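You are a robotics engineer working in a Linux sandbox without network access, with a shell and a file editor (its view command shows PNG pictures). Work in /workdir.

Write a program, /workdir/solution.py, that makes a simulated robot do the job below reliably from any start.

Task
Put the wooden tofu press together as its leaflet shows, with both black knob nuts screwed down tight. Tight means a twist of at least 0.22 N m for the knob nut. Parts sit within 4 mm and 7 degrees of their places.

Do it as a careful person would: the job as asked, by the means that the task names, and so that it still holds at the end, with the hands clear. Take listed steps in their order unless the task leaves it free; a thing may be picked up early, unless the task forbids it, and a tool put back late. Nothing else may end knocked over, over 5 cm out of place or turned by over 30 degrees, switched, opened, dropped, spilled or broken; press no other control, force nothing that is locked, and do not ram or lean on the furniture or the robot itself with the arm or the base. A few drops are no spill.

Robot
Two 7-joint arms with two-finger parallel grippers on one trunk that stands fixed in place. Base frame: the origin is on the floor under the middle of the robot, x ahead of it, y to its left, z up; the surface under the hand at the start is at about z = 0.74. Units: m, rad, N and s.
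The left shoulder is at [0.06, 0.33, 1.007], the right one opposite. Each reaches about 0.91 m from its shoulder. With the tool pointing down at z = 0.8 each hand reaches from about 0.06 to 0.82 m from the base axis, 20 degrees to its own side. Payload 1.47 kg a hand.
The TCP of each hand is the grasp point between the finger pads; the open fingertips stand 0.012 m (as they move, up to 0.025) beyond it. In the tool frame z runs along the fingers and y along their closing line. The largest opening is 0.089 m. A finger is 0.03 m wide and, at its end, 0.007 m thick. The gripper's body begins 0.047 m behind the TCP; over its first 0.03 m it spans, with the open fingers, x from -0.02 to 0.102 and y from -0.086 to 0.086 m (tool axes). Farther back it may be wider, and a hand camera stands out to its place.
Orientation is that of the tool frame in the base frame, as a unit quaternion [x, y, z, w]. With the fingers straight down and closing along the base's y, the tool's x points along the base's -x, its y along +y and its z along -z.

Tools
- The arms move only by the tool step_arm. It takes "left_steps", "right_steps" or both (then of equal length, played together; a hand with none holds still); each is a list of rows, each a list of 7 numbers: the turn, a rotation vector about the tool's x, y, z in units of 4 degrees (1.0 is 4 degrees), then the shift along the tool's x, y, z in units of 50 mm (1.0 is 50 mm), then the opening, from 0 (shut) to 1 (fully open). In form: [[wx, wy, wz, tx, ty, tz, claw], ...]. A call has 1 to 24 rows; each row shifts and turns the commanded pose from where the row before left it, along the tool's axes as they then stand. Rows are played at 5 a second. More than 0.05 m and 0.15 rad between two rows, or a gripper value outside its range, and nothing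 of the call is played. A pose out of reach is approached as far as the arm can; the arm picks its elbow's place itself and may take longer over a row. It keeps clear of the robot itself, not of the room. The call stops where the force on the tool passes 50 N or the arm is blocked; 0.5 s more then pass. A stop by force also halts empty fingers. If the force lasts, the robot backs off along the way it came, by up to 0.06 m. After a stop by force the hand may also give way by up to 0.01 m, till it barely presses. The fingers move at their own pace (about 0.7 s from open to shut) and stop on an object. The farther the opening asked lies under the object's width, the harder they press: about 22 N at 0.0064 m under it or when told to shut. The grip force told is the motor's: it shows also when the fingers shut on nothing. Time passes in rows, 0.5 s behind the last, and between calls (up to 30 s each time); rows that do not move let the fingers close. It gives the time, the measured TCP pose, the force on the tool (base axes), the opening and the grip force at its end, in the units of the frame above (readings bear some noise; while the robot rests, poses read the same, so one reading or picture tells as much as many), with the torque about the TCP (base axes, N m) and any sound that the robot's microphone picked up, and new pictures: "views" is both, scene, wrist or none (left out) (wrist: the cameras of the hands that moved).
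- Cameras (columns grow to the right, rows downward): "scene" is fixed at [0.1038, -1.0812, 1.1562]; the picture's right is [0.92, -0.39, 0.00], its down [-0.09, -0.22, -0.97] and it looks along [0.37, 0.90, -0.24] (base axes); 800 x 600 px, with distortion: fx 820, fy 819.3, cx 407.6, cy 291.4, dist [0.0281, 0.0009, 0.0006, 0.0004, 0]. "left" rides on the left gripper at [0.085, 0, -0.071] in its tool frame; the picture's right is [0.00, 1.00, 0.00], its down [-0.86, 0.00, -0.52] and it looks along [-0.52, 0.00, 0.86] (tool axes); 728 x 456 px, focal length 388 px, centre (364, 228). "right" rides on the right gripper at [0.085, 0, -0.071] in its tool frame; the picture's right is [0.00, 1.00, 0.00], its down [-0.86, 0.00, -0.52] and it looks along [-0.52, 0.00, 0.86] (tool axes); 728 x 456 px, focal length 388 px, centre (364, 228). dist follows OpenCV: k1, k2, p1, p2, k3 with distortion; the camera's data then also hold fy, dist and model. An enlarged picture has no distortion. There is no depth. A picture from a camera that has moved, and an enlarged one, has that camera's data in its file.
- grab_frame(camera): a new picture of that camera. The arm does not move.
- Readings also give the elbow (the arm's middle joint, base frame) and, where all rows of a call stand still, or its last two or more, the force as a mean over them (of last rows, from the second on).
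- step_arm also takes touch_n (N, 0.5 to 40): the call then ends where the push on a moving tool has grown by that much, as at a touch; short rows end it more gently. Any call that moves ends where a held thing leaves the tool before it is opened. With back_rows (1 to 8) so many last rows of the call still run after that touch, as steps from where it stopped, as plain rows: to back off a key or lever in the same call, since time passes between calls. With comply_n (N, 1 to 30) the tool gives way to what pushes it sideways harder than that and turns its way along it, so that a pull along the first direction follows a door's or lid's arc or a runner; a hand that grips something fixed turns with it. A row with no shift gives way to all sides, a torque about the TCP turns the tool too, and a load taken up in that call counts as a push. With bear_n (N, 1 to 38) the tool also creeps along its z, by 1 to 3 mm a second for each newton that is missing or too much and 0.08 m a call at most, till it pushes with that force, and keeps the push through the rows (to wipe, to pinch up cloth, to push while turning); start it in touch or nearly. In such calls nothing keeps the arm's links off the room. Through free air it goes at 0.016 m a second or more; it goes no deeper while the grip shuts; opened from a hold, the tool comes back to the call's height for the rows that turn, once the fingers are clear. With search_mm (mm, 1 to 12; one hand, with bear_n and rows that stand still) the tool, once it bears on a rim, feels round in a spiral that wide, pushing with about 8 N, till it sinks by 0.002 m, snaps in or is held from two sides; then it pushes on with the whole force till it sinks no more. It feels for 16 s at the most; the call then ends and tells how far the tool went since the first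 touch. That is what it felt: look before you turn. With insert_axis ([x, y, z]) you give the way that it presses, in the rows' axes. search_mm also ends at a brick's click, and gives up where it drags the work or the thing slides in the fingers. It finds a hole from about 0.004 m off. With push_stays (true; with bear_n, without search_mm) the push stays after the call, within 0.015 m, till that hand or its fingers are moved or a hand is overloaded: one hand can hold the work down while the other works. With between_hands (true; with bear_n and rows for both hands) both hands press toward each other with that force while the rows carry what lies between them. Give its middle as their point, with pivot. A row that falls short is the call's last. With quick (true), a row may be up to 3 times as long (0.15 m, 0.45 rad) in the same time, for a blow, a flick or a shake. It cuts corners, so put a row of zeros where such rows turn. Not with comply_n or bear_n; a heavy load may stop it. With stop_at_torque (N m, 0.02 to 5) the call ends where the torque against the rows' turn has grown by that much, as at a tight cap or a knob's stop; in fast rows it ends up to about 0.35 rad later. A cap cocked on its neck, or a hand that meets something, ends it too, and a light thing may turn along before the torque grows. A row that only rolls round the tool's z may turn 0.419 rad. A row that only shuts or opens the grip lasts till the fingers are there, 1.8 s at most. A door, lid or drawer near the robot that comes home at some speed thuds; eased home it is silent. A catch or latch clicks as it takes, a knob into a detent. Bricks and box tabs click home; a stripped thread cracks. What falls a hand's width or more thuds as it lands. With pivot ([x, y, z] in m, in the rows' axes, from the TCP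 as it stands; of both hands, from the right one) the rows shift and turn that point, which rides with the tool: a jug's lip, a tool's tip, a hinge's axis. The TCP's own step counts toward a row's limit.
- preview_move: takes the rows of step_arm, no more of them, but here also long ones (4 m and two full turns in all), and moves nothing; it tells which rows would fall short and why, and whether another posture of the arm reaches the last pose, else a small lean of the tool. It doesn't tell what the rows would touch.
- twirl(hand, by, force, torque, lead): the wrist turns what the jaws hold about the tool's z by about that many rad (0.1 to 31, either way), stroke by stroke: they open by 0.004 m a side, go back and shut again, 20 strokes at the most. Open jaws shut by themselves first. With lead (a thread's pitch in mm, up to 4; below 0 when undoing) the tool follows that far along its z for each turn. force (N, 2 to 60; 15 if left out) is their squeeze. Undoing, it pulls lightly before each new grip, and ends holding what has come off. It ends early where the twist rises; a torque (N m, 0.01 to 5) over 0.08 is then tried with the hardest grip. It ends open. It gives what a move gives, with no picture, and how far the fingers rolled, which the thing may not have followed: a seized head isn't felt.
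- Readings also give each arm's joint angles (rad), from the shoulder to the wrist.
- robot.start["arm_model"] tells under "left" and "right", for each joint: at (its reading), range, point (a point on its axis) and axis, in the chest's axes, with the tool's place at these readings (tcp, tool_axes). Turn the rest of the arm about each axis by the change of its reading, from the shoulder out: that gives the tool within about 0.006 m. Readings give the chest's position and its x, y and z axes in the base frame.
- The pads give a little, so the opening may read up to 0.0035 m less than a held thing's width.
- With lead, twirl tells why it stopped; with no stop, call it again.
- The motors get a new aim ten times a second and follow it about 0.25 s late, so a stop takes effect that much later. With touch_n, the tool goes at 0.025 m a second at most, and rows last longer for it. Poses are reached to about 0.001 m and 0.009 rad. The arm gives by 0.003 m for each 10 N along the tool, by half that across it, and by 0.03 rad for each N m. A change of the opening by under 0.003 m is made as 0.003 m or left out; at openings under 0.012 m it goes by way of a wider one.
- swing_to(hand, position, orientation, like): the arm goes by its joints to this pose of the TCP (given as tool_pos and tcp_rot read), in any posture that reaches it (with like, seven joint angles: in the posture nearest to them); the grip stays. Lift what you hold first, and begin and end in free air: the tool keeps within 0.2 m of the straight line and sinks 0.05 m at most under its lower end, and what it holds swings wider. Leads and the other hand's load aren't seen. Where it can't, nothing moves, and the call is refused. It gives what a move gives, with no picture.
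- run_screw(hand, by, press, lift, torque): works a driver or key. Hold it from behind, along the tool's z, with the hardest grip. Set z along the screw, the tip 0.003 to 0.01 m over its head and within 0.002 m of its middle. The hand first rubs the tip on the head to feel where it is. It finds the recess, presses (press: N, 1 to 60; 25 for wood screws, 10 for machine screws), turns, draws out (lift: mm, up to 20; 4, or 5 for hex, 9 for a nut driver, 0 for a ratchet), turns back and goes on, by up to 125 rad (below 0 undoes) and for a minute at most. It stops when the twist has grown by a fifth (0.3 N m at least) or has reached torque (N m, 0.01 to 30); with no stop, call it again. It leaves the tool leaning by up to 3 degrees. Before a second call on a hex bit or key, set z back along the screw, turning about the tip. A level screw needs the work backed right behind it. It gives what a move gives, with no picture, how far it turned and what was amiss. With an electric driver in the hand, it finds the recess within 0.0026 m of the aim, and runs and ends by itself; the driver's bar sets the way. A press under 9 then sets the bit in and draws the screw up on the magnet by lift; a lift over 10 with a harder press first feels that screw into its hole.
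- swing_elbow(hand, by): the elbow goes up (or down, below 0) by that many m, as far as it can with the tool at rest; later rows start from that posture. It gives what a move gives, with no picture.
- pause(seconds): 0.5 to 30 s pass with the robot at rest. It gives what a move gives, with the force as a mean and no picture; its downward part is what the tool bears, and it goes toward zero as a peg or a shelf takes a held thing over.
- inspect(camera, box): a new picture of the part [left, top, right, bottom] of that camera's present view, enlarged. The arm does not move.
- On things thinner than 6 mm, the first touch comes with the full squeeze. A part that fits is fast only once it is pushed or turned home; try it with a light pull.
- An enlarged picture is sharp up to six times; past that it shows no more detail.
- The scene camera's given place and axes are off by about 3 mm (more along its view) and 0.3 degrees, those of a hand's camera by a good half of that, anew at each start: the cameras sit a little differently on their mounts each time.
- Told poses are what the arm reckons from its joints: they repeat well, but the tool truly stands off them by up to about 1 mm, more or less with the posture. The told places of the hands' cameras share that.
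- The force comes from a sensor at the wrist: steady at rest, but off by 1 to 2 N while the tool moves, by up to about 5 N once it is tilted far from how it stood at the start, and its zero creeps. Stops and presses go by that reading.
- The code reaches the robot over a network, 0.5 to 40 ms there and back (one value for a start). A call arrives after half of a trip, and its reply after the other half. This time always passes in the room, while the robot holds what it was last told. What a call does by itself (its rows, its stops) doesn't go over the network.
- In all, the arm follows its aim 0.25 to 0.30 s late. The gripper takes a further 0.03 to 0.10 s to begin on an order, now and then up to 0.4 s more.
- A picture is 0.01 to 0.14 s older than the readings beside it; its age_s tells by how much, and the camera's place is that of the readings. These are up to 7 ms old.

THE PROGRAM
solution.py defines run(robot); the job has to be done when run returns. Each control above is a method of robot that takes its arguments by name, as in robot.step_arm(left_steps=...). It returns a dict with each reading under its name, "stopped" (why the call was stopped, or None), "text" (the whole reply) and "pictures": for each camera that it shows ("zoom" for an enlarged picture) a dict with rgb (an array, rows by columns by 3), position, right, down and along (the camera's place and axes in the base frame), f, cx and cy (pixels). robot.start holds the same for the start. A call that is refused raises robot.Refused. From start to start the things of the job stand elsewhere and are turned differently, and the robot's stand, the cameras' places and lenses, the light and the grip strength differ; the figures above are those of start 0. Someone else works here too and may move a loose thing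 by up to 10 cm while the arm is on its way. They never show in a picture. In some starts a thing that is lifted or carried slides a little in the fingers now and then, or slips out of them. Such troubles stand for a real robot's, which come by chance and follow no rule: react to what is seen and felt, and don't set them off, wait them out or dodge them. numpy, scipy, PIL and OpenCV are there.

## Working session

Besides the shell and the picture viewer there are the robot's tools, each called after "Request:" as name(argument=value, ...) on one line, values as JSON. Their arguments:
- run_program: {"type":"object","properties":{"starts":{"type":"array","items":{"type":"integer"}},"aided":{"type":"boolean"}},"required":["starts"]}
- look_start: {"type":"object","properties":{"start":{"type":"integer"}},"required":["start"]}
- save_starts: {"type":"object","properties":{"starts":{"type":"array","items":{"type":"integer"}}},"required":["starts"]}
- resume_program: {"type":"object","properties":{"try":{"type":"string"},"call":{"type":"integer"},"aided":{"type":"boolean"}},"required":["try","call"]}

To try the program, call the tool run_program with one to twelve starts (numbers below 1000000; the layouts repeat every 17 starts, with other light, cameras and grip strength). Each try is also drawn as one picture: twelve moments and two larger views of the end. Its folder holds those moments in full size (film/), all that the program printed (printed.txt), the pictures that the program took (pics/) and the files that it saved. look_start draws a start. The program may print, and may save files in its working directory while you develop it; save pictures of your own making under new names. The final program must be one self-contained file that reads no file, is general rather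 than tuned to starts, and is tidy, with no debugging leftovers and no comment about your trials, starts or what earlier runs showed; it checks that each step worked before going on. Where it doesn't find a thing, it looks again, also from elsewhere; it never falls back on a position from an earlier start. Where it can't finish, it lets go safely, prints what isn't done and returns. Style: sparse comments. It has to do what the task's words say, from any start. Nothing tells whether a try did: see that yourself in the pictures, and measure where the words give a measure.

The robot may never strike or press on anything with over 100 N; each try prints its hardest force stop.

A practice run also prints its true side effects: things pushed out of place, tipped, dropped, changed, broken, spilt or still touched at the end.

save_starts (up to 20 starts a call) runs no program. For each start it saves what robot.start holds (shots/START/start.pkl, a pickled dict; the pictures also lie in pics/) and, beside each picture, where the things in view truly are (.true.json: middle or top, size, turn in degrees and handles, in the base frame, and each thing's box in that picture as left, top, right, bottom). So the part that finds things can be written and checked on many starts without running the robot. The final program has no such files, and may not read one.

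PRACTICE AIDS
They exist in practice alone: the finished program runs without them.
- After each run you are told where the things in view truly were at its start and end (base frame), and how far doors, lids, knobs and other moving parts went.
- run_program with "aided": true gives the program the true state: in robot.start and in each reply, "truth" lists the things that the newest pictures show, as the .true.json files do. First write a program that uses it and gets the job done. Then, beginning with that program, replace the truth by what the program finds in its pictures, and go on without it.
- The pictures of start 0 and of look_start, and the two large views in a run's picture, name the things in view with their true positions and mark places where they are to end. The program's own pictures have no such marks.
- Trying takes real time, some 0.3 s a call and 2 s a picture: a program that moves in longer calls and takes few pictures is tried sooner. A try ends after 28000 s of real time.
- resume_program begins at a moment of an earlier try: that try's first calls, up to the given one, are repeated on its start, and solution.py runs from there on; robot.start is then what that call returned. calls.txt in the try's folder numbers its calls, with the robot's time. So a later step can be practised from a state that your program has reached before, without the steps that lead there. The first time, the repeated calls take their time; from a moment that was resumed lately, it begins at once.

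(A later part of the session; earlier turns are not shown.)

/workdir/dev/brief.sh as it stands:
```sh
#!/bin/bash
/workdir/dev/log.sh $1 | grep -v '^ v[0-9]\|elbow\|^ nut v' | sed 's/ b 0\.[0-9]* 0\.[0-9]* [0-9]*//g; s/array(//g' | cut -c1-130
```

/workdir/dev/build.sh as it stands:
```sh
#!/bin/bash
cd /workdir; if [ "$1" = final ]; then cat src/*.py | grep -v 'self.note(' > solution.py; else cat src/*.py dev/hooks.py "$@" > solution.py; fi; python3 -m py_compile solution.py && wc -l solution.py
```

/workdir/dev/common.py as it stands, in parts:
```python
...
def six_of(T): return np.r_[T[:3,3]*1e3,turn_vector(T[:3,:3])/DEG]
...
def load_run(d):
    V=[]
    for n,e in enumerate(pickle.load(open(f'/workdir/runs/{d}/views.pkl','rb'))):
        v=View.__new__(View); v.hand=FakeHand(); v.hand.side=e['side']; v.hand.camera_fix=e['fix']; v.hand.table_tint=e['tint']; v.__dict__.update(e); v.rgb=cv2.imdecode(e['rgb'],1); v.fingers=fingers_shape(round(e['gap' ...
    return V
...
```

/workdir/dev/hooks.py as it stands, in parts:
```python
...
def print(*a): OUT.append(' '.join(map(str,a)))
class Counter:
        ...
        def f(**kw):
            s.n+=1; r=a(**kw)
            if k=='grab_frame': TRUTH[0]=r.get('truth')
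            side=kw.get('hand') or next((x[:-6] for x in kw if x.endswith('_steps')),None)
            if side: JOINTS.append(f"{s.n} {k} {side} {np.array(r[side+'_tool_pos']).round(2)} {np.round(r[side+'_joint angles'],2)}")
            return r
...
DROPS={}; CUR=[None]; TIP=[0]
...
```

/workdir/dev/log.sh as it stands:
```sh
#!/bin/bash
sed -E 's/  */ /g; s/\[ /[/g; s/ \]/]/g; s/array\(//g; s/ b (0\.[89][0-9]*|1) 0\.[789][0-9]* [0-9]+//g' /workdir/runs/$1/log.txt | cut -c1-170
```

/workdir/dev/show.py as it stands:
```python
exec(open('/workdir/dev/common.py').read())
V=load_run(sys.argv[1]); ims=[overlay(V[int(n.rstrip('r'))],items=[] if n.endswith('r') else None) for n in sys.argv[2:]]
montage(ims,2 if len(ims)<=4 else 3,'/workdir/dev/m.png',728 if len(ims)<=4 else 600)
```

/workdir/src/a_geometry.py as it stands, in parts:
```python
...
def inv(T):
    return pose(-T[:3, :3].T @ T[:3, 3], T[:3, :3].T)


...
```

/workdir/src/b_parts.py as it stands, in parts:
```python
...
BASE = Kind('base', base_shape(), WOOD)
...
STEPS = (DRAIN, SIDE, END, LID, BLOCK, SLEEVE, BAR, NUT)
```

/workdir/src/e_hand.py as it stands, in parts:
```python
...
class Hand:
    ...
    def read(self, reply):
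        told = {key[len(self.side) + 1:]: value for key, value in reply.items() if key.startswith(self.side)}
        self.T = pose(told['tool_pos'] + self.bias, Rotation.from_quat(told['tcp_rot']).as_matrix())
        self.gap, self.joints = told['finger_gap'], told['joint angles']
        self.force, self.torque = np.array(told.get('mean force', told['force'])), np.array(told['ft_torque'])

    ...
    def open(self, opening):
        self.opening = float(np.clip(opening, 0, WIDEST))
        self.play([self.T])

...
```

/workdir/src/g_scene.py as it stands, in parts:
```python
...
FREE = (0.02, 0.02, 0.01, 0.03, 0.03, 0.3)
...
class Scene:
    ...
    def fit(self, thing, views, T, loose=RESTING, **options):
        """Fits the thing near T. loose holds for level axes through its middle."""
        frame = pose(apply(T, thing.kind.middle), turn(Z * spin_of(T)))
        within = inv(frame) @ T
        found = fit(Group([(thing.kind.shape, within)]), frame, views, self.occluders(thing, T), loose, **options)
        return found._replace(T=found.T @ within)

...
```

Request:
resume_program(try="047_start27", call=612)

```text
start 27: the program ran to its end; ended at 1766 s after 417 calls; force stops 0; side effects: none; picture: runs/056_start27/film.png
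truly, at the start (base frame, m): tofu press base middle [0.696, 0.151, 0.811], turned 2.0 degrees; ribbed drain board middle [0.535, 0.366, 0.749], turned 2.0 degrees; grooved side board middle [0.692, 0.361, 0.779], turned -98.0 degrees; end board middle [0.637, 0.318, 0.774], turned -98.0 degrees; grooved side board middle [0.739, 0.354, 0.779], turned -98.0 degrees; end board middle [0.651, 0.417, 0.774], turned -98.0 degrees; pressing lid middle [0.562, -0.161, 0.767], turned 117.0 degrees; round pressing block middle [0.63, -0.038, 0.753], turned -3.0 degrees; stop sleeve middle [0.753, -0.134, 0.79], turned 97.0 degrees; stop sleeve middle [0.761, -0.197, 0.79], turned 97.0 degrees; cross bar middle [0.5, 0.192, 0.749], turned -81.0 degrees; knob nut middle [0.667, -0.186, 0.749], turned 29.0 degrees; knob nut middle [0.809, -0.064, 0.749], turned 115.0 degrees; baked mooncake middle [0.577, -0.345, 0.761], turned -100.0 degrees; cooling board middle [0.622, -0.345, 0.745], turned -90.0 degrees; green tea mooncake middle [0.667, -0.345, 0.761], turned -75.0 degrees
truly, at the end (base frame, m): tofu press base middle [0.688, 0.163, 0.811], turned -1.0 degrees; grooved side board middle [0.689, 0.199, 0.785], turned -1.0 degrees; end board middle [0.623, 0.164, 0.79], turned -92.0 degrees; grooved side board middle [0.688, 0.127, 0.785], turned 179.0 degrees; end board middle [0.753, 0.162, 0.79], turned 89.0 degrees; pressing lid middle [0.689, 0.164, 0.804], turned -1.0 degrees; round pressing block middle [0.689, 0.164, 0.831], turned 92.0 degrees; stop sleeve middle [0.793, 0.162, 0.804], turned 97.0 degrees; stop sleeve middle [0.583, 0.164, 0.804], turned 173.0 degrees; cross bar middle [0.689, 0.163, 0.854], turned 179.0 degrees; knob nut middle [0.583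, 0.165, 0.872], turned 117.0 degrees; knob nut middle [0.793, 0.162, 0.872], turned 88.0 degrees; red gift box left front ear middle [0.501, -0.507, 0.741], turned to -0.0 degrees (shut 90.0, open 0.0); red gift box front wall middle [0.5, -0.62, 0.741], turned to 0.0 degrees (shut 90.0, open 0.0); silver divider middle [0.617, 0.635, 0.784], turned -90.0 degrees; red gift box left outer wall middle [0.585, -0.501, 0.741], turned to -0.0 degrees (shut 90.0, open 0.0)
truly, parts that move: red gift box left front ear turns from 90 (shut) to 0 (open) degrees: -0 at the start, -0 to -0 on the way, -0 at the end; red gift box front wall turns from 90 (shut) to 0 (open) degrees: 0 at the start, 0 to 0 on the way, 0 at the end; red gift box left outer wall turns from 90 (shut) to 0 (open) degrees: -0 at the start, -0 to -0 on the way, -0 at the end; red gift box left inner wall turns from 90 (shut) to 0 (open) degrees: 0 at the start, 0 to 0 on the way, 0 at the end
The press is together and both knob nuts are tight.
```

```bash
cd /workdir && grep -v '| 0.00  0 g' runs/056_start27/log.txt | cut -c1-200; grep -h 'at the end' runs/047_start27/* 2>/dev/null | head -2 | cut -c1-100
```

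```text
@614 b 0.91 0.93 213
   strokes left 0.0 46.7 286.7
   nut v10 0.88 [-0.9 -1.9 -0.1  0.1] z122.6 t6.0 | 0.46  0 8 17 22 30 34 34 42 49 46 g32.8
   nut v11 0.88 [ 3.3 -0.6  0.1  2.2] z122.5 t6.1 | 0.40 slip 43 40 35 g32.8
@731 b 0.89 0.93 217
   strokes left 15.0 132.6 192.6
   nut v48 0.83 [ 0.4  0.3  0.3 -0. ] z123.5 t5.8 | 0.00  0 8 g32.8
   nut v49 0.82 [-0.3 -0.1 -0.5 -0.2] z122.8 t6.0 | 0.38 slip 11 10 12 13 24 30 35 34 43 38 41 33 g32.8
   nut v50 0.81 [-0.3  0.3 -0.1  6.3] z122.5 t6.1 | 0.35 slip 46 35 30 g32.8
The press is together and both knob nuts are tight.
```

```bash
cd /workdir && cat /tmp/d.py; rm -rf old/src_v4; cp -r src old/src_v4; for r in 25 36 39; do grep -A3 -B2 Trouble runs/049_start$r/log.txt | cut -c1-190; echo; done
```

```text
DROPS.update({'side board':[(.22,25),None],'end board':[(.2,25),(.08,-25)],'sleeve':[.2,(.15,20)],'knob nut':[.2,(.2,35)],'lid':[(.2,35)]}); ATTEMPTS=14
PLAN knob nut [527.61 -47.25 752.  ] 1 left cost 3.1 tilt 0 lean 0 tip [0. 0. 5.]
   refined v54 knob nut 0.82 [ 0.32  1.87 -1.26]
Trouble: the fingers did not close on the knob nut b 0.8 0.83 580 h 0.77 h 0.92
   spots knob nut (0.45, 537.0, 18.0, 746.0) (0.69, 539.0, 16.0, 752.0) (0.4, 526.0, -48.0, 760.0)
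   located v61 knob nut 0.79 (array([539.,  17., 752.]), array([0., 0., 1.]))
   located v63 knob nut 0.78 (array([539.,  17., 752.]), array([ 0., -0.,  1.]))

PLAN pressing block [435.54 111.02 753.  ] 0 left cost 1.8 tilt 0 lean 0 tip [0. 0. 8.]
   refined v39 pressing block 0.86 [0.87 0.34 0.  ]
Trouble: the fingers did not close on the pressing block b 0.85 0.86 661 h 0.82 h 0.68
   spots pressing block (0.72, 441.0, 49.0, 756.0) (0.77, 442.0, 50.0, 753.0) (0.4, 436.0, 112.0, 760.0)
   located v46 pressing block 0.94 (array([442.,  50., 753.]), array([0., 0., 1.])) b 0.86 0.8 275
@352

PLAN drain board [445.66 365.93 749.  ] 0 left cost 2.9 tilt 0 lean 0 tip [22.  0. 11.]
   refined v13 drain board 0.94 [1.21 0.77 0.1 ]
Trouble: the fingers did not close on the drain board b 0.9 0.9 1168 h 0.69 h 0.86
   spots drain board (0.73, 456.0, 293.0, 747.0) (0.66, 455.0, 289.0, 808.0) (0.87, 455.0, 293.0, 749.0) (0.66, 453.0, 310.0, 749.0) (0.65, 458.0, 277.0, 749.0) (0.4, 445.0, 367.0, 760.0)
   located v20 drain board 1.04 (array([453., 293., 749.]), array([ 0., -0.,  1.])) b 0.89 0.86 764
@160
```

```bash
cd /workdir && cat > /tmp/d.py <<'EOF'
_run3=run
def run(robot):
    g=np.random.default_rng(int(abs(robot.start['left_tool_pos'][0]*1e4+robot.start['right_tool_pos'][1]*1e7)))
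    parts=[k.name for k in STEPS for _ in range(k.count)]
    for k in STEPS: DROPS[k.name]=[None]*k.count
    for i in g.choice(len(parts),3,replace=False):
        DROPS[parts[i]][i-parts.index(parts[i])]=(float(g.uniform(.03,.42)),int(g.choice([0,0,-15,15])))
    _run3(robot)
EOF
dev/build.sh /tmp/d.py
```

```text
2254 solution.py
```

Request:
run_program(starts=[34,35,37,41,44,46])

```text
start 34: the program ran to its end; ended at 1986 s after 1054 calls; force stops 0; side effects: none; picture: runs/057_start34/film.png
truly, at the start (base frame, m): tofu press base middle [0.653, 0.032, 0.811], turned -106.0 degrees; ribbed drain board middle [0.516, 0.245, 0.749], turned 66.0 degrees; grooved side board middle [0.676, 0.3, 0.779], turned -70.0 degrees; end board middle [0.647, 0.237, 0.774], turned -70.0 degrees; grooved side board middle [0.721, 0.316, 0.779], turned -70.0 degrees; end board middle [0.614, 0.331, 0.774], turned -70.0 degrees; pressing lid middle [0.472, -0.18, 0.767], turned -95.0 degrees; round pressing block middle [0.476, -0.294, 0.753], turned 168.0 degrees; stop sleeve middle [0.618, -0.157, 0.79], turned 101.0 degrees; stop sleeve middle [0.629, -0.22, 0.79], turned 101.0 degrees; cross bar middle [0.498, 0.018, 0.749], turned -90.0 degrees; knob nut middle [0.701, -0.196, 0.749], turned 103.0 degrees; knob nut middle [0.541, -0.197, 0.749], turned -5.0 degrees; silver divider middle [0.567, 0.585, 0.784], turned -90.0 degrees; silver divider middle [0.602, 0.585, 0.784], turned -90.0 degrees; copper divider middle [0.637, 0.585, 0.784], turned -90.0 degrees
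truly, at the end (base frame, m): tofu press base middle [0.648, 0.038, 0.811], turned -107.0 degrees; grooved side board middle [0.682, 0.027, 0.785], turned -107.0 degrees; end board middle [0.666, 0.1, 0.79], turned -17.0 degrees; grooved side board middle [0.613, 0.048, 0.785], turned 73.0 degrees; end board middle [0.628, -0.024, 0.79], turned -17.0 degrees; pressing lid middle [0.649, 0.038, 0.804], turned -107.0 degrees; round pressing block middle [0.649, 0.037, 0.831], turned -67.0 degrees; stop sleeve middle [0.678, 0.139, 0.804], turned 52.0 degrees; stop sleeve middle [0.616, -0.062, 0.804], turned 113.0 degrees; cross bar middle [0.647, 0.039, 0.854], turned -107.0 degrees; knob nut middle [0.616, -0.062, 0.872], turned -93.0 degrees; knob nut middle [0.679, 0.139, 0.872], turned -37.0 degrees; silver divider middle [0.567, 0.585, 0.784], turned -90.0 degrees; red gift box left front ear middle [0.452, -0.557, 0.741], turned to -0.0 degrees (shut 90.0, open 0.0); silver divider middle [0.602, 0.585, 0.784], turned -90.0 degrees; red gift box front wall middle [0.451, -0.67, 0.741], turned to 0.0 degrees (shut 90.0, open 0.0)
truly, parts that move: red gift box left front ear turns from 90 (shut) to 0 (open) degrees: -0 at the start, -0 to -0 on the way, -0 at the end; red gift box front wall turns from 90 (shut) to 0 (open) degrees: 0 at the start, 0 to 0 on the way, 0 at the end; red gift box left wall top turns from 90 (shut) to 0 (open) degrees: 0 at the start, 0 to 0 on the way, 0 at the end
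Trouble: INJECTED end board at [562.  64. 880.]
Trouble: INJECTED pressing block at [ 502. -105.  883.]
Trouble: INJECTED cross bar at [494.  19. 901.]
The press is together and both knob nuts are tight.

start 35: the program ran to its end; ended at 3437 s after 1866 calls; force stops 0; side effects: none; picture: runs/057_start35/film.png
truly, at the start (base frame, m): tofu press base middle [0.639, -0.02, 0.811], turned -98.0 degrees; ribbed drain board middle [0.494, 0.194, 0.749], turned 8.0 degrees; grooved side board middle [0.696, 0.242, 0.779], turned -91.0 degrees; end board middle [0.648, 0.192, 0.774], turned -91.0 degrees; grooved side board middle [0.744, 0.241, 0.779], turned -91.0 degrees; end board middle [0.649, 0.292, 0.774], turned -91.0 degrees; pressing lid middle [0.567, -0.313, 0.767], turned 35.0 degrees; round pressing block middle [0.604, -0.215, 0.753], turned 154.0 degrees; stop sleeve middle [0.689, -0.211, 0.79], turned 90.0 degrees; stop sleeve middle [0.688, -0.275, 0.79], turned 90.0 degrees; cross bar middle [0.509, -0.094, 0.749], turned -93.0 degrees; knob nut middle [0.798, -0.282, 0.749], turned 123.0 degrees; knob nut middle [0.434, -0.019, 0.749], turned -68.0 degrees; baked mooncake middle [0.527, -0.445, 0.761], turned -100.0 degrees; green drying rack middle [0.696, 0.242, 0.751], turned -91.0 degrees; green peg stand middle [0.688, -0.243, 0.755], turned -90.0 degrees
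truly, at the end (base frame, m): tofu press base middle [0.639, -0.02, 0.811], turned -99.0 degrees; grooved side board middle [0.603, -0.015, 0.785], turned 81.0 degrees; end board middle [0.649, 0.043, 0.79], turned -9.0 degrees; grooved side board middle [0.675, -0.026, 0.785], turned -99.0 degrees; end board middle [0.63, -0.086, 0.79], turned 171.0 degrees; pressing lid middle [0.641, -0.02, 0.804], turned -99.0 degrees; round pressing block middle [0.641, -0.021, 0.831], turned 25.0 degrees; stop sleeve middle [0.624, -0.123, 0.804], turned 126.0 degrees; stop sleeve middle [0.655, 0.084, 0.804], turned -145.0 degrees; cross bar middle [0.639, -0.02, 0.854], turned 81.0 degrees; knob nut middle [0.655, 0.084, 0.879], turned -53.0 degrees; silver divider middle [0.567, 0.535, 0.784], turned -90.0 degrees; silver divider middle [0.602, 0.535, 0.784], turned -90.0 degrees; baked mooncake middle [0.527, -0.445, 0.761], turned -100.0 degrees; red gift box left inner wall middle [0.535, -0.54, 0.741], turned to 0.0 degrees (shut 90.0, open 0.0); copper divider middle [0.637, 0.535, 0.784], turned -90.0 degrees
truly, parts that move: red gift box left inner wall turns from 90 (shut) to 0 (open) degrees: 0 at the start, 0 to 0 on the way, 0 at the end; red gift box left wall top turns from 90 (shut) to 0 (open) degrees: 0 at the start, 0 to 0 on the way, 0 at the end; red gift box left front ear turns from 90 (shut) to 0 (open) degrees: -0 at the start, -0 to -0 on the way, -0 at the end
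skew in the fingers
Trouble: INJECTED lid at [605. -28. 878.]
Trouble: one lid is missing
Trouble: the lid slipped out of the fingers
Trouble: INJECTED knob nut at [ 621. -142.  932.]
Trouble: one knob nut is missing
Trouble: one knob nut is missing
Trouble: one knob nut is missing
Trouble: one knob nut is missing
Trouble: one knob nut is missing
Trouble: one knob nut is missing
Trouble: one knob nut is missing
Trouble: one knob nut is missing
Trouble: one knob nut is missing
Trouble: one knob nut is missing
Trouble: one knob nut is missing
Not done: 1 knob nut to put in, 2 knob nut to tighten

start 37: the program ran to its end; ended at 1973 s after 1030 calls; force stops 0; side effects: none; picture: runs/057_start37/film.png
truly, at the start (base frame, m): tofu press base middle [0.605, 0.114, 0.811], turned -97.0 degrees; ribbed drain board middle [0.461, 0.398, 0.749], turned 61.0 degrees; grooved side board middle [0.6, 0.366, 0.779], turned -86.0 degrees; end board middle [0.556, 0.313, 0.774], turned -86.0 degrees; grooved side board middle [0.648, 0.369, 0.779], turned -86.0 degrees; end board middle [0.549, 0.412, 0.774], turned -86.0 degrees; pressing lid middle [0.469, -0.173, 0.767], turned -77.0 degrees; round pressing block middle [0.445, 0.147, 0.753], turned -111.0 degrees; stop sleeve middle [0.599, -0.151, 0.79], turned 66.0 degrees; stop sleeve middle [0.573, -0.209, 0.79], turned 66.0 degrees; cross bar middle [0.387, 0.087, 0.749], turned -88.0 degrees; knob nut middle [0.649, -0.068, 0.749], turned -119.0 degrees; knob nut middle [0.75, -0.102, 0.749], turned -86.0 degrees; baked mooncake middle [0.477, -0.345, 0.761], turned -100.0 degrees; green peg stand middle [0.586, -0.18, 0.755], turned -114.0 degrees; green tea mooncake middle [0.567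, -0.345, 0.761], turned -75.0 degrees
truly, at the end (base frame, m): tofu press base middle [0.593, 0.119, 0.811], turned -98.0 degrees; grooved side board middle [0.557, 0.123, 0.785], turned 82.0 degrees; end board middle [0.584, 0.054, 0.79], turned -8.0 degrees; grooved side board middle [0.628, 0.114, 0.785], turned -98.0 degrees; end board middle [0.602, 0.183, 0.79], turned 172.0 degrees; pressing lid middle [0.593, 0.118, 0.804], turned 82.0 degrees; round pressing block middle [0.594, 0.117, 0.831], turned 167.0 degrees; stop sleeve middle [0.579, 0.014, 0.804], turned 74.0 degrees; stop sleeve middle [0.607, 0.222, 0.804], turned 159.0 degrees; cross bar middle [0.593, 0.118, 0.854], turned 82.0 degrees; knob nut middle [0.607, 0.223, 0.872], turned 124.0 degrees; knob nut middle [0.579, 0.015, 0.872], turned 158.0 degrees; silver divider middle [0.517, 0.635, 0.784], turned -90.0 degrees; silver divider middle [0.552, 0.635, 0.784], turned -90.0 degrees; red gift box left outer wall middle [0.485, -0.501, 0.741], turned to -0.0 degrees (shut 90.0, open 0.0); copper divider middle [0.587, 0.635, 0.784], turned -90.0 degrees
truly, parts that move: red gift box left outer wall turns from 90 (shut) to 0 (open) degrees: -0 at the start, -0 to -0 on the way, -0 at the end; red gift box left wall top turns from 90 (shut) to 0 (open) degrees: 0 at the start, 0 to 0 on the way, 0 at the end; red gift box left front ear turns from 90 (shut) to 0 (open) degrees: -0 at the start, -0 to -0 on the way, -0 at the end; red gift box left inner wall turns from 90 (shut) to 0 (open) degrees: 0 at the start, 0 to 0 on the way, 0 at the end; red gift box front wall turns from 90 (shut) to 0 (open) degrees: 0 at the start, 0 to 0 on the way, 0 at the end
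Trouble: INJECTED lid at [520.  66. 858.]
Trouble: INJECTED sleeve at [ 572. -124.  962.]
Trouble: INJECTED cross bar at [466.  95. 909.]
The press is together and both knob nuts are tight.

start 41: the program ran to its end; ended at 3015 s after 1558 calls; force stops 0; side effects: none; picture: runs/057_start41/film.png
truly, at the start (base frame, m): tofu press base middle [0.703, 0.058, 0.811], turned -113.0 degrees; ribbed drain board middle [0.512, 0.337, 0.749], turned -101.0 degrees; grooved side board middle [0.725, 0.309, 0.779], turned -87.0 degrees; end board middle [0.679, 0.256, 0.774], turned -87.0 degrees; grooved side board middle [0.773, 0.311, 0.779], turned -87.0 degrees; end board middle [0.675, 0.356, 0.774], turned -87.0 degrees; pressing lid middle [0.523, -0.17, 0.767], turned 65.0 degrees; round pressing block middle [0.886, -0.25, 0.753], turned 101.0 degrees; stop sleeve middle [0.732, -0.152, 0.79], turned 95.0 degrees; stop sleeve middle [0.738, -0.216, 0.79], turned 95.0 degrees; cross bar middle [0.547, 0.133, 0.749], turned 91.0 degrees; knob nut middle [0.611, -0.238, 0.749], turned 100.0 degrees; knob nut middle [0.77, -0.303, 0.749], turned 173.0 degrees; green drying rack middle [0.725, 0.309, 0.751], turned -87.0 degrees
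truly, at the end (base frame, m): tofu press base middle [0.696, 0.063, 0.811], turned -111.0 degrees; grooved side board middle [0.662, 0.076, 0.785], turned 68.0 degrees; end board middle [0.672, 0.002, 0.79], turned -22.0 degrees; grooved side board middle [0.729, 0.049, 0.785], turned -112.0 degrees; end board middle [0.719, 0.123, 0.79], turned -22.0 degrees; pressing lid middle [0.696, 0.063, 0.804], turned 68.0 degrees; round pressing block middle [0.695, 0.063, 0.831], turned 151.0 degrees; stop sleeve middle [0.735, 0.161, 0.804], turned 120.0 degrees; stop sleeve middle [0.657, -0.035, 0.804], turned 133.0 degrees; cross bar middle [0.696, 0.063, 0.854], turned 68.0 degrees; knob nut middle [0.658, -0.035, 0.872], turned -99.0 degrees; knob nut middle [0.735, 0.161, 0.872], turned 172.0 degrees; silver divider middle [0.617, 0.585, 0.784], turned -90.0 degrees; silver divider middle [0.652, 0.585, 0.784], turned -90.0 degrees; baked mooncake middle [0.577, -0.395, 0.761], turned -100.0 degrees
truly, parts that move: red gift box left inner wall turns from 90 (shut) to 0 (open) degrees: 0 at the start, 0 to 0 on the way, 0 at the end; red gift box left outer wall turns from 90 (shut) to 0 (open) degrees: -0 at the start, -0 to -0 on the way, -0 at the end
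rain board lies where neither hand can take it
Trouble: the drain board lies where neither hand can take it
Trouble: the drain board lies where neither hand can take it
Trouble: the drain board lies where neither hand can take it
Trouble: the drain board sits askew in the fingers
Trouble: INJECTED lid at [526. -75. 878.]
Trouble: the left arm did not get through (None)
Trouble: the left arm did not get through (None)
Trouble: INJECTED knob nut at [ 678. -103.  913.]
Trouble: no free way for the left hand
Trouble: no free way for the left hand
The press is together and both knob nuts are tight.

start 44: the program ran to its end; ended at 3384 s after 1889 calls; force stops 0; side effects: none; picture: runs/057_start44/film.png
truly, at the start (base frame, m): tofu press base middle [0.696, 0.151, 0.811], turned 2.0 degrees; ribbed drain board middle [0.535, 0.366, 0.749], turned 2.0 degrees; grooved side board middle [0.691, 0.361, 0.779], turned -98.0 degrees; end board middle [0.637, 0.318, 0.774], turned -98.0 degrees; grooved side board middle [0.739, 0.355, 0.779], turned -98.0 degrees; end board middle [0.651, 0.417, 0.774], turned -98.0 degrees; pressing lid middle [0.562, -0.16, 0.767], turned 117.0 degrees; round pressing block middle [0.63, -0.038, 0.753], turned -3.0 degrees; stop sleeve middle [0.753, -0.133, 0.79], turned 97.0 degrees; stop sleeve middle [0.761, -0.197, 0.79], turned 97.0 degrees; cross bar middle [0.5, 0.192, 0.749], turned -81.0 degrees; knob nut middle [0.667, -0.186, 0.749], turned 29.0 degrees; knob nut middle [0.809, -0.064, 0.749], turned 115.0 degrees; baked mooncake middle [0.577, -0.345, 0.761], turned -100.0 degrees; green drying rack middle [0.691, 0.361, 0.751], turned -98.0 degrees; cooling board middle [0.622, -0.345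, 0.745], turned -90.0 degrees
truly, at the end (base frame, m): tofu press base middle [0.696, 0.151, 0.811], turned 2.0 degrees; ribbed drain board middle [0.696, 0.151, 0.768], turned 2.0 degrees; grooved side board middle [0.694, 0.188, 0.785], turned 2.0 degrees; end board middle [0.641, 0.148, 0.782], turned 2.0 degrees; grooved side board middle [0.697, 0.115, 0.785], turned -178.0 degrees; end board middle [0.63, 0.149, 0.81], turned 92.0 degrees; pressing lid middle [0.562, -0.16, 0.767], turned 117.0 degrees; round pressing block middle [0.63, -0.038, 0.753], turned -3.0 degrees; stop sleeve middle [0.753, -0.133, 0.79], turned 97.0 degrees; stop sleeve middle [0.761, -0.197, 0.79], turned 97.0 degrees; cross bar middle [0.5, 0.192, 0.749], turned -81.0 degrees; knob nut middle [0.667, -0.186, 0.749], turned 29.0 degrees; knob nut middle [0.809, -0.064, 0.749], turned 115.0 degrees; red gift box left front ear middle [0.501, -0.507, 0.741], turned to -0.0 degrees (shut 90.0, open 0.0); red gift box front wall middle [0.501, -0.62, 0.741], turned to 0.0 degrees (shut 90.0, open 0.0); silver divider middle [0.617, 0.635, 0.784], turned -90.0 degrees
truly, parts that move: red gift box left front ear turns from 90 (shut) to 0 (open) degrees: -0 at the start, -0 to -0 on the way, -0 at the end; red gift box front wall turns from 90 (shut) to 0 (open) degrees: 0 at the start, 0 to 0 on the way, 0 at the end; red gift box left inner wall turns from 90 (shut) to 0 (open) degrees: 0 at the start, 0 to 0 on the way, 0 at the end; red gift box left outer wall turns from 90 (shut) to 0 (open) degrees: -0 at the start, -0 to -0 on the way, -0 at the end
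s place
Trouble: the end board does not sit in its place
Trouble: the end board does not sit in its place
Trouble: the end board does not sit in its place
Trouble: the end board does not sit in its place
Trouble: one end board is missing
Trouble: one end board is missing
Trouble: one end board is missing
Trouble: one end board is missing
Trouble: one end board is missing
Trouble: one end board is missing
Trouble: one end board is missing
Trouble: one end board is missing
Trouble: one end board is missing
Not done: 2 end board to put in, 1 lid to put in, 1 pressing block to put in, 2 sleeve to

start 46: the program ran to its end; ended at 1786 s after 962 calls; force stops 0; side effects: none; picture: runs/057_start46/film.png
truly, at the start (base frame, m): tofu press base middle [0.647, 0.065, 0.811], turned -83.0 degrees; ribbed drain board middle [0.477, 0.359, 0.749], turned -60.0 degrees; grooved side board middle [0.676, 0.316, 0.779], turned -99.0 degrees; end board middle [0.621, 0.274, 0.774], turned -99.0 degrees; grooved side board middle [0.723, 0.308, 0.779], turned -99.0 degrees; end board middle [0.636, 0.373, 0.774], turned -99.0 degrees; pressing lid middle [0.55, -0.231, 0.767], turned -77.0 degrees; round pressing block middle [0.652, -0.307, 0.753], turned 79.0 degrees; stop sleeve middle [0.653, -0.142, 0.79], turned 109.0 degrees; stop sleeve middle [0.673, -0.202, 0.79], turned 109.0 degrees; cross bar middle [0.483, 0.127, 0.749], turned 117.0 degrees; knob nut middle [0.749, -0.298, 0.749], turned -41.0 degrees; knob nut middle [0.433, -0.208, 0.749], turned 179.0 degrees; baked mooncake middle [0.527, -0.395, 0.761], turned -100.0 degrees; cooling board middle [0.572, -0.395, 0.745], turned -90.0 degrees; green tea mooncake middle [0.617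, -0.395, 0.761], turned -75.0 degrees
truly, at the end (base frame, m): tofu press base middle [0.639, 0.07, 0.811], turned -86.0 degrees; grooved side board middle [0.603, 0.066, 0.785], turned 94.0 degrees; end board middle [0.644, 0.004, 0.79], turned 4.0 degrees; grooved side board middle [0.675, 0.072, 0.785], turned -86.0 degrees; end board middle [0.635, 0.134, 0.79], turned -176.0 degrees; pressing lid middle [0.64, 0.068, 0.804], turned -86.0 degrees; round pressing block middle [0.639, 0.068, 0.831], turned 82.0 degrees; stop sleeve middle [0.632, 0.174, 0.804], turned 53.0 degrees; stop sleeve middle [0.646, -0.035, 0.804], turned 128.0 degrees; cross bar middle [0.639, 0.07, 0.854], turned -86.0 degrees; knob nut middle [0.647, -0.035, 0.872], turned 73.0 degrees; knob nut middle [0.632, 0.174, 0.872], turned 179.0 degrees; silver divider middle [0.567, 0.585, 0.784], turned -90.0 degrees; red gift box left front ear middle [0.452, -0.557, 0.741], turned to -0.0 degrees (shut 90.0, open 0.0); silver divider middle [0.602, 0.585, 0.784], turned -90.0 degrees; red gift box front wall middle [0.451, -0.67, 0.741], turned to 0.0 degrees (shut 90.0, open 0.0)
truly, parts that move: red gift box left front ear turns from 90 (shut) to 0 (open) degrees: -0 at the start, -0 to -0 on the way, -0 at the end; red gift box front wall turns from 90 (shut) to 0 (open) degrees: 0 at the start, 0 to 0 on the way, 0 at the end; red gift box left wall top turns from 90 (shut) to 0 (open) degrees: 0 at the start, 0 to 0 on the way, 0 at the end
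Trouble: INJECTED end board at [632. 167. 929.]
Trouble: INJECTED lid at [523. -84. 858.]
The press is together and both knob nuts are tight.
```

```bash
cd /workdir && dev/brief.sh 057_start35 | grep -v '^ *IN\|^@' | awk 'NR<=85' | cut -c1-125
```

```text
Trouble: the base is not clear in the pictures
Trouble: the base is not clear in the pictures
Trouble: the base is not clear in the pictures
 refined v36 knob nut 0.79 [-1.44 -0.69 0.55] h 0.65 h 0.9
PLAN drain board [494.09 193.8 749.] 0 left cost 2.9 tilt 0 lean 0 tip [22. 0. 11.]
 refined v37 drain board 0.87 [1.39 -0.94 -0.09] gap 0.0511 F28.0 side 0.85 [-1.1 -1.2 -1.]
PLAN side board [696.41 244.35 779.] 1 left cost 0.7 tilt 10 lean 0 tip [14. 0. 38.]
 refined v43 side board 0.97 [-1.56 0.92 0.2] gap 0.012 F28.3 side 0.83 [0.6 -2.3 -2.6]
 landed 6.3 [0.5, 0.6, -0.2] [-39.2, -41.0, -0.1] 3.9 down 0.9
PLAN side board [745.03 239.92 779.] 0 left cost 1.6 tilt 15 lean 0 tip [22. 0. 38.]
 refined v47 side board 0.97 [1.28 1.53 0.17] gap 0.012 F28.0
Trouble: the side board slipped out of the fingers h 0.82 h 0.93
 spots side board (0.61, 737.0, 252.0, 822.0) (0.77, 745.0, 246.0, 779.0) (0.28, 745.0, 221.0, 779.0) (0.4, 744.0, 241.0, 760
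 located v54 side board 1.01 ([744., 246., 780.]), [-0., -0., 1.]))
PLAN side board [744.03 245.8 780.] 0 left cost 1.5 tilt 15 lean 0 tip [22. 0. 38.]
 refined v56 side board 0.97 [0.03 0.72 -0.01] gap 0.012 F28.2 side 0.73 [-2.4 -0.8 -0.6]
Trouble: the side board sits askew in the fingers
PLAN side board [494. 178. 771.] 0 right cost 1.1 tilt 10 lean 0 tip [14. 0. 38.]
 refined v64 side board 0.94 [0.35 -2.17 -0.06] gap 0.012 F27.9 side 0.79 [4. 1.3 1.8]
PLAN end board [649.52 293.74 774.] 0 left cost 4.1 tilt 25 lean 0 tip [0. 0. 13.]
 refined v68 end board 0.92 [-0.43 -2.17 -1.18] gap 0.0101 F27.9 side 0.73 [-1.4 -0.4 -1.8]
PLAN end board [648.34 191.13 774.] 1 left cost 4.3 tilt 30 lean 0 tip [6. 0. 18.]
 refined v72 end board 0.93 [0.02 1.45 -0.64] gap 0.0101 F27.9 side 0.82 [-0.8 -0. -1.6]
PLAN lid [568.85 -313.46 765.] 0 right cost 1.1 tilt 0 lean 0 tip [0. 0. 16.]
 refined v76 lid 0.87 [1.31 -0.64 0.28] gap 0.0481 F27.7
Trouble: INJECTED lid at [605. -28. 878.]
 refined v81 cross bar 0.35 [0.16 1.78 -0.24]
 doubt cross bar 0.3 h 0.78 h 0.9
 spots lid (0.7, 516.0, -10.0, 763.0) (0.58, 516.0, -66.0, 849.0) (0.4, 605.0, -28.0, 760.0)
 located v84 lid 0.34 ([519., -29., 769.]), [-0.1 , 0.01, -0.99]))
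 located v87 lid 0.36 ([641., -22., 800.]), [0., 0., 1.]))
 spots cross bar (0.74, 507.0, -92.0, 754.0) (0.64, 496.0, -104.0, 832.0) (0.74, 506.0, -95.0, 749.0) (0.4, 510.0, -95.0, 760
 located v90 cross bar 0.94 ([505., -95., 749.]), [0., 0., 1.]))
Trouble: one lid is missing
 refined v98 knob nut 0.76 [0.12 0.22 -0.72]
 doubt knob nut 0.8 h 0.88 h 0.92
 spots lid (0.66, 537.0, -11.0, 764.0) (0.4, 605.0, -28.0, 760.0)
 located v101 lid 0.94 ([536., -12., 766.]), [0. , -0.99, -0.14]))
PLAN lid [536.27 -12.47 766.22] aside left cost 9.4 tilt 43 lean 0 tip [0. -6. 27.]
 refined v103 lid 0.88 [1.56 0.04 -0.01] gap 0.0481 F28.8
Trouble: the lid slipped out of the fingers h 0.8 h 0.93
 spots lid (0.72, 494.0, 177.0, 768.0) (0.82, 493.0, 176.0, 765.0) (0.4, 494.0, 176.0, 760.0)
 located v110 lid 1.00 ([495., 176., 765.]), [0., 0., 1.]))
PLAN lid [494.51 175.61 765.] 0 left cost 1.2 tilt 5 lean 0 tip [0. 0. 16.]
 refined v112 lid 0.87 [1.89 -1.29 0.13] gap 0.0481 F27.8 side 0.78 [-0.4 -1.3 -1.5]
PLAN pressing block [604.98 -216.06 753.] 0 right cost 1.8 tilt 0 lean 0 tip [0. 0. 8.]
 refined v116 pressing block 0.89 [1.24 -0.7 0.] gap 0.0372 F27.7 side 0.78 [4.3 0.8 1.3]
PLAN sleeve [689.59 -210.73 790.5] 0 right cost 2.6 tilt 5 lean 0 tip [0. 0. 57.]
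 refined v120 sleeve 0.94 [-1.77 -0.33 0.] gap 0.0192 F27.5
PLAN sleeve [689.61 -275.61 790.5] 1 right cost 3.5 tilt 15 lean 0 tip [0. 0. 57.]
 refined v126 sleeve 0.92 [-1.14 0.35 0.] gap 0.0199 F27.5
PLAN cross bar [505.32 -95.28 749.] 0 right cost 2.1 tilt 0 lean 0 tip [46. 0. 10.]
 refined v132 cross bar 0.89 [-0.11 -0.25 0.02] gap 0.03 F27.5 side 0.73 [1.9 -0.2 0.5]
PLAN knob nut [435.37 -20.53 752.] 1 left cost 3.6 tilt 0 lean 0 tip [0. 0. 5.]
 refined v136 knob nut 0.8 [2.28 0.96 -0.12] gap 0.0329 F27.8
 landed 11.8 [-0.2, -0.0, -0.1] [-7.4, -31.2, -0.2] 7.1 down 1.7
PLAN knob nut [798.83 -283.36 752.] 0 right cost 4.2 tilt 10 lean 0 tip [0. 0. 8.]
 refined v140 knob nut 0.79 [0.04 0.7 -0.77] gap 0.0329 F28.3
Trouble: INJECTED knob nut at [621. -142. 932.] h 0.84 h 0.91
 spots knob nut (0.4, 621.0, -142.0, 760.0)
 located v147 knob nut 0.21 ([742., -155., 816.]), [-0.27, 0.04, -0.96]))
Trouble: one knob nut is missing h 0.89 h 0.92
 spots knob nut (0.21, 551.0, -88.0, 765.0) (0.4, 621.0, -142.0, 760.0)
 located v155 knob nut 0.23 ([740., -157., 808.]), [0.35, 0.6 , -0.72]))
 located v158 knob nut 0.39 ([671., -32., 909.]), [0.4 , 0.04, -0.92]))
Trouble: one knob nut is missing h 0.82 h 0.94
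 spots knob nut (0.4, 621.0, -142.0, 760.0)
 located v166 knob nut 0.27 ([745., -159., 803.]), [-0.7 , 0.04, -0.71]))
Trouble: one knob nut is missing h 0.74 h 0.9
 spots knob nut (0.4, 621.0, -142.0, 760.0)
 located v174 knob nut 0.19 ([743., -161., 821.]), [-0.62, 0.76, -0.2]))
Trouble: one knob nut is missing h 0.89 h 0.92
 spots knob nut (0.19, 553.0, -77.0, 763.0) (0.4, 621.0, -142.0, 760.0)
 located v182 knob nut 0.24 ([751., -160., 805.]), [0.21, -0.25, -0.95]))
 located v185 knob nut 0.10 ([671., -42., 902.]), [0.46, -0.88, -0.08]))
Trouble: one knob nut is missing h 0.8 h 0.94
 spots knob nut (0.4, 621.0, -142.0, 760.0)
 located v193 knob nut 0.24 ([749., -159., 808.]), [-0.12, -0.27, -0.96]))
Trouble: one knob nut is missing h 0.77 h 0.91
 spots knob nut (0.4, 621.0, -142.0, 760.0)
 located v201 knob nut 0.17 ([755., -164., 806.]), [0.49, -0.57, -0.66]))
Trouble: one knob nut is missing h 0.89 h 0.92
 spots knob nut (0.18, 552.0, -77.0, 764.0) (0.4, 621.0, -142.0, 760.0)
 located v209 knob nut 0.15 ([736., -140., 825.]), [0.01, 0.07, 1.]))
```

```bash
cd /workdir && cat > /tmp/t.py <<'EOF'
exec(open('/workdir/dev/common.py').read())
V=load_run('057_start35')
for v in V[:37]:
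    if v.things:
        T=v.things[0][1]; f=fit(BASE.shape,T,[v],(),FREE,(5,2.5,1.2,.7)); print(v.n,v.side,six_of(T)[[0,1,2,5]].round(1),round(f.score,2),f.seen,six_of(inv(T)@f.T).round(1))
EOF
python3 /tmp/t.py | head -24; python3 dev/show.py 057_start35 4 5 6 7
```

```text
4 right [636.9 -20.2 740.   81.6] 0.56 787 [-2.8 -2.5  0.1 -0.8  1.1  0.8]
5 right [636.9 -20.2 740.   81.6] 0.86 671 [-1.9 -0.9  0.7 -0.  -0.2  0. ]
6 right [636.9 -20.2 740.   81.6] 0.85 800 [ 1.6 -1.7  0.4 -0.1 -0.1  0.1]
7 right [636.9 -20.2 740.   81.6] 0.48 672 [ 0.8 -0.1 -1.  -0.  -0.4  0.7]
8 left [636.9 -20.2 740.   81.6] 0.98 37 [ 1.2 -2.4  0.3 -0.   0.   0.2]
9 left [636.9 -20.2 740.   81.6] 0.87 320 [ 0.8 -0.2  6.5  0.   0.3  0. ]
10 right [636.9 -20.2 740.   81.6] 0.88 241 [ 0.5  0.  -2.7  1.4 -0.1  0. ]
11 right [636.9 -20.2 740.   81.6] 0.86 574 [ 0.4  0.5  0.2 -0.  -0.1  0.2]
12 right [636.7 -20.1 740.   81.5] 0.53 786 [-2.7 -1.8  0.9 -0.4  1.4  0.6]
13 right [636.7 -20.1 740.   81.5] 0.87 670 [-2.1 -0.9  1.  -0.1 -0.2  0.2]
14 right [636.7 -20.1 740.   81.5] 0.85 799 [ 1.2 -1.9  0.3 -0.1 -0.1  0.1]
15 right [636.7 -20.1 740.   81.5] 0.48 671 [ 1.7 -0.9 -3.8 -0.5 -1.6  0.8]
16 left [636.7 -20.1 740.   81.5] 0.93 138 [-1.3 -0.4  4.2  0.7  0.7 -0.3]
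17 left [636.7 -20.1 740.   81.5] 0.86 733 [ 0.8  0.2  6.   0.2 -0.2  0.1]
18 right [636.7 -20.1 740.   81.5] 0.83 279 [ 3.8  0.8 -1.8  1.2 -0.7  0.4]
19 right [636.7 -20.1 740.   81.5] 0.84 722 [ 0.2  0.  -0.1  0.1 -0.2  0.3]
20 right [636.8 -20.6 740.   81.7] 0.55 786 [-2.1 -2.3  0.1 -0.7  1.2  0.7]
21 right [636.8 -20.6 740.   81.7] 0.87 671 [-1.2 -0.8  0.8 -0.  -0.2 -0. ]
22 right [636.8 -20.6 740.   81.7] 0.85 800 [ 1.9 -1.3  0.6 -0.1 -0.   0.1]
23 right [636.8 -20.6 740.   81.7] 0.48 681 [ 1.3 -0.6 -0.5 -0.4 -0.4 -0.2]
24 left [636.8 -20.6 740.   81.7] 0.94 297 [ 0.3  0.6  3.6  1.   0.3 -0.3]
25 left [636.8 -20.6 740.   81.7] 0.89 476 [ 0.6  0.   5.5  0.1  0.3 -0.1]
26 right [636.8 -20.6 740.   81.7] 0.83 378 [ 2.  -0.3 -0.5 -0.3 -0.4  0. ]
27 right [636.8 -20.6 740.   81.7] 0.85 586 [ 0.9 -0.  -0.1 -0.  -0.1  0.1]
```

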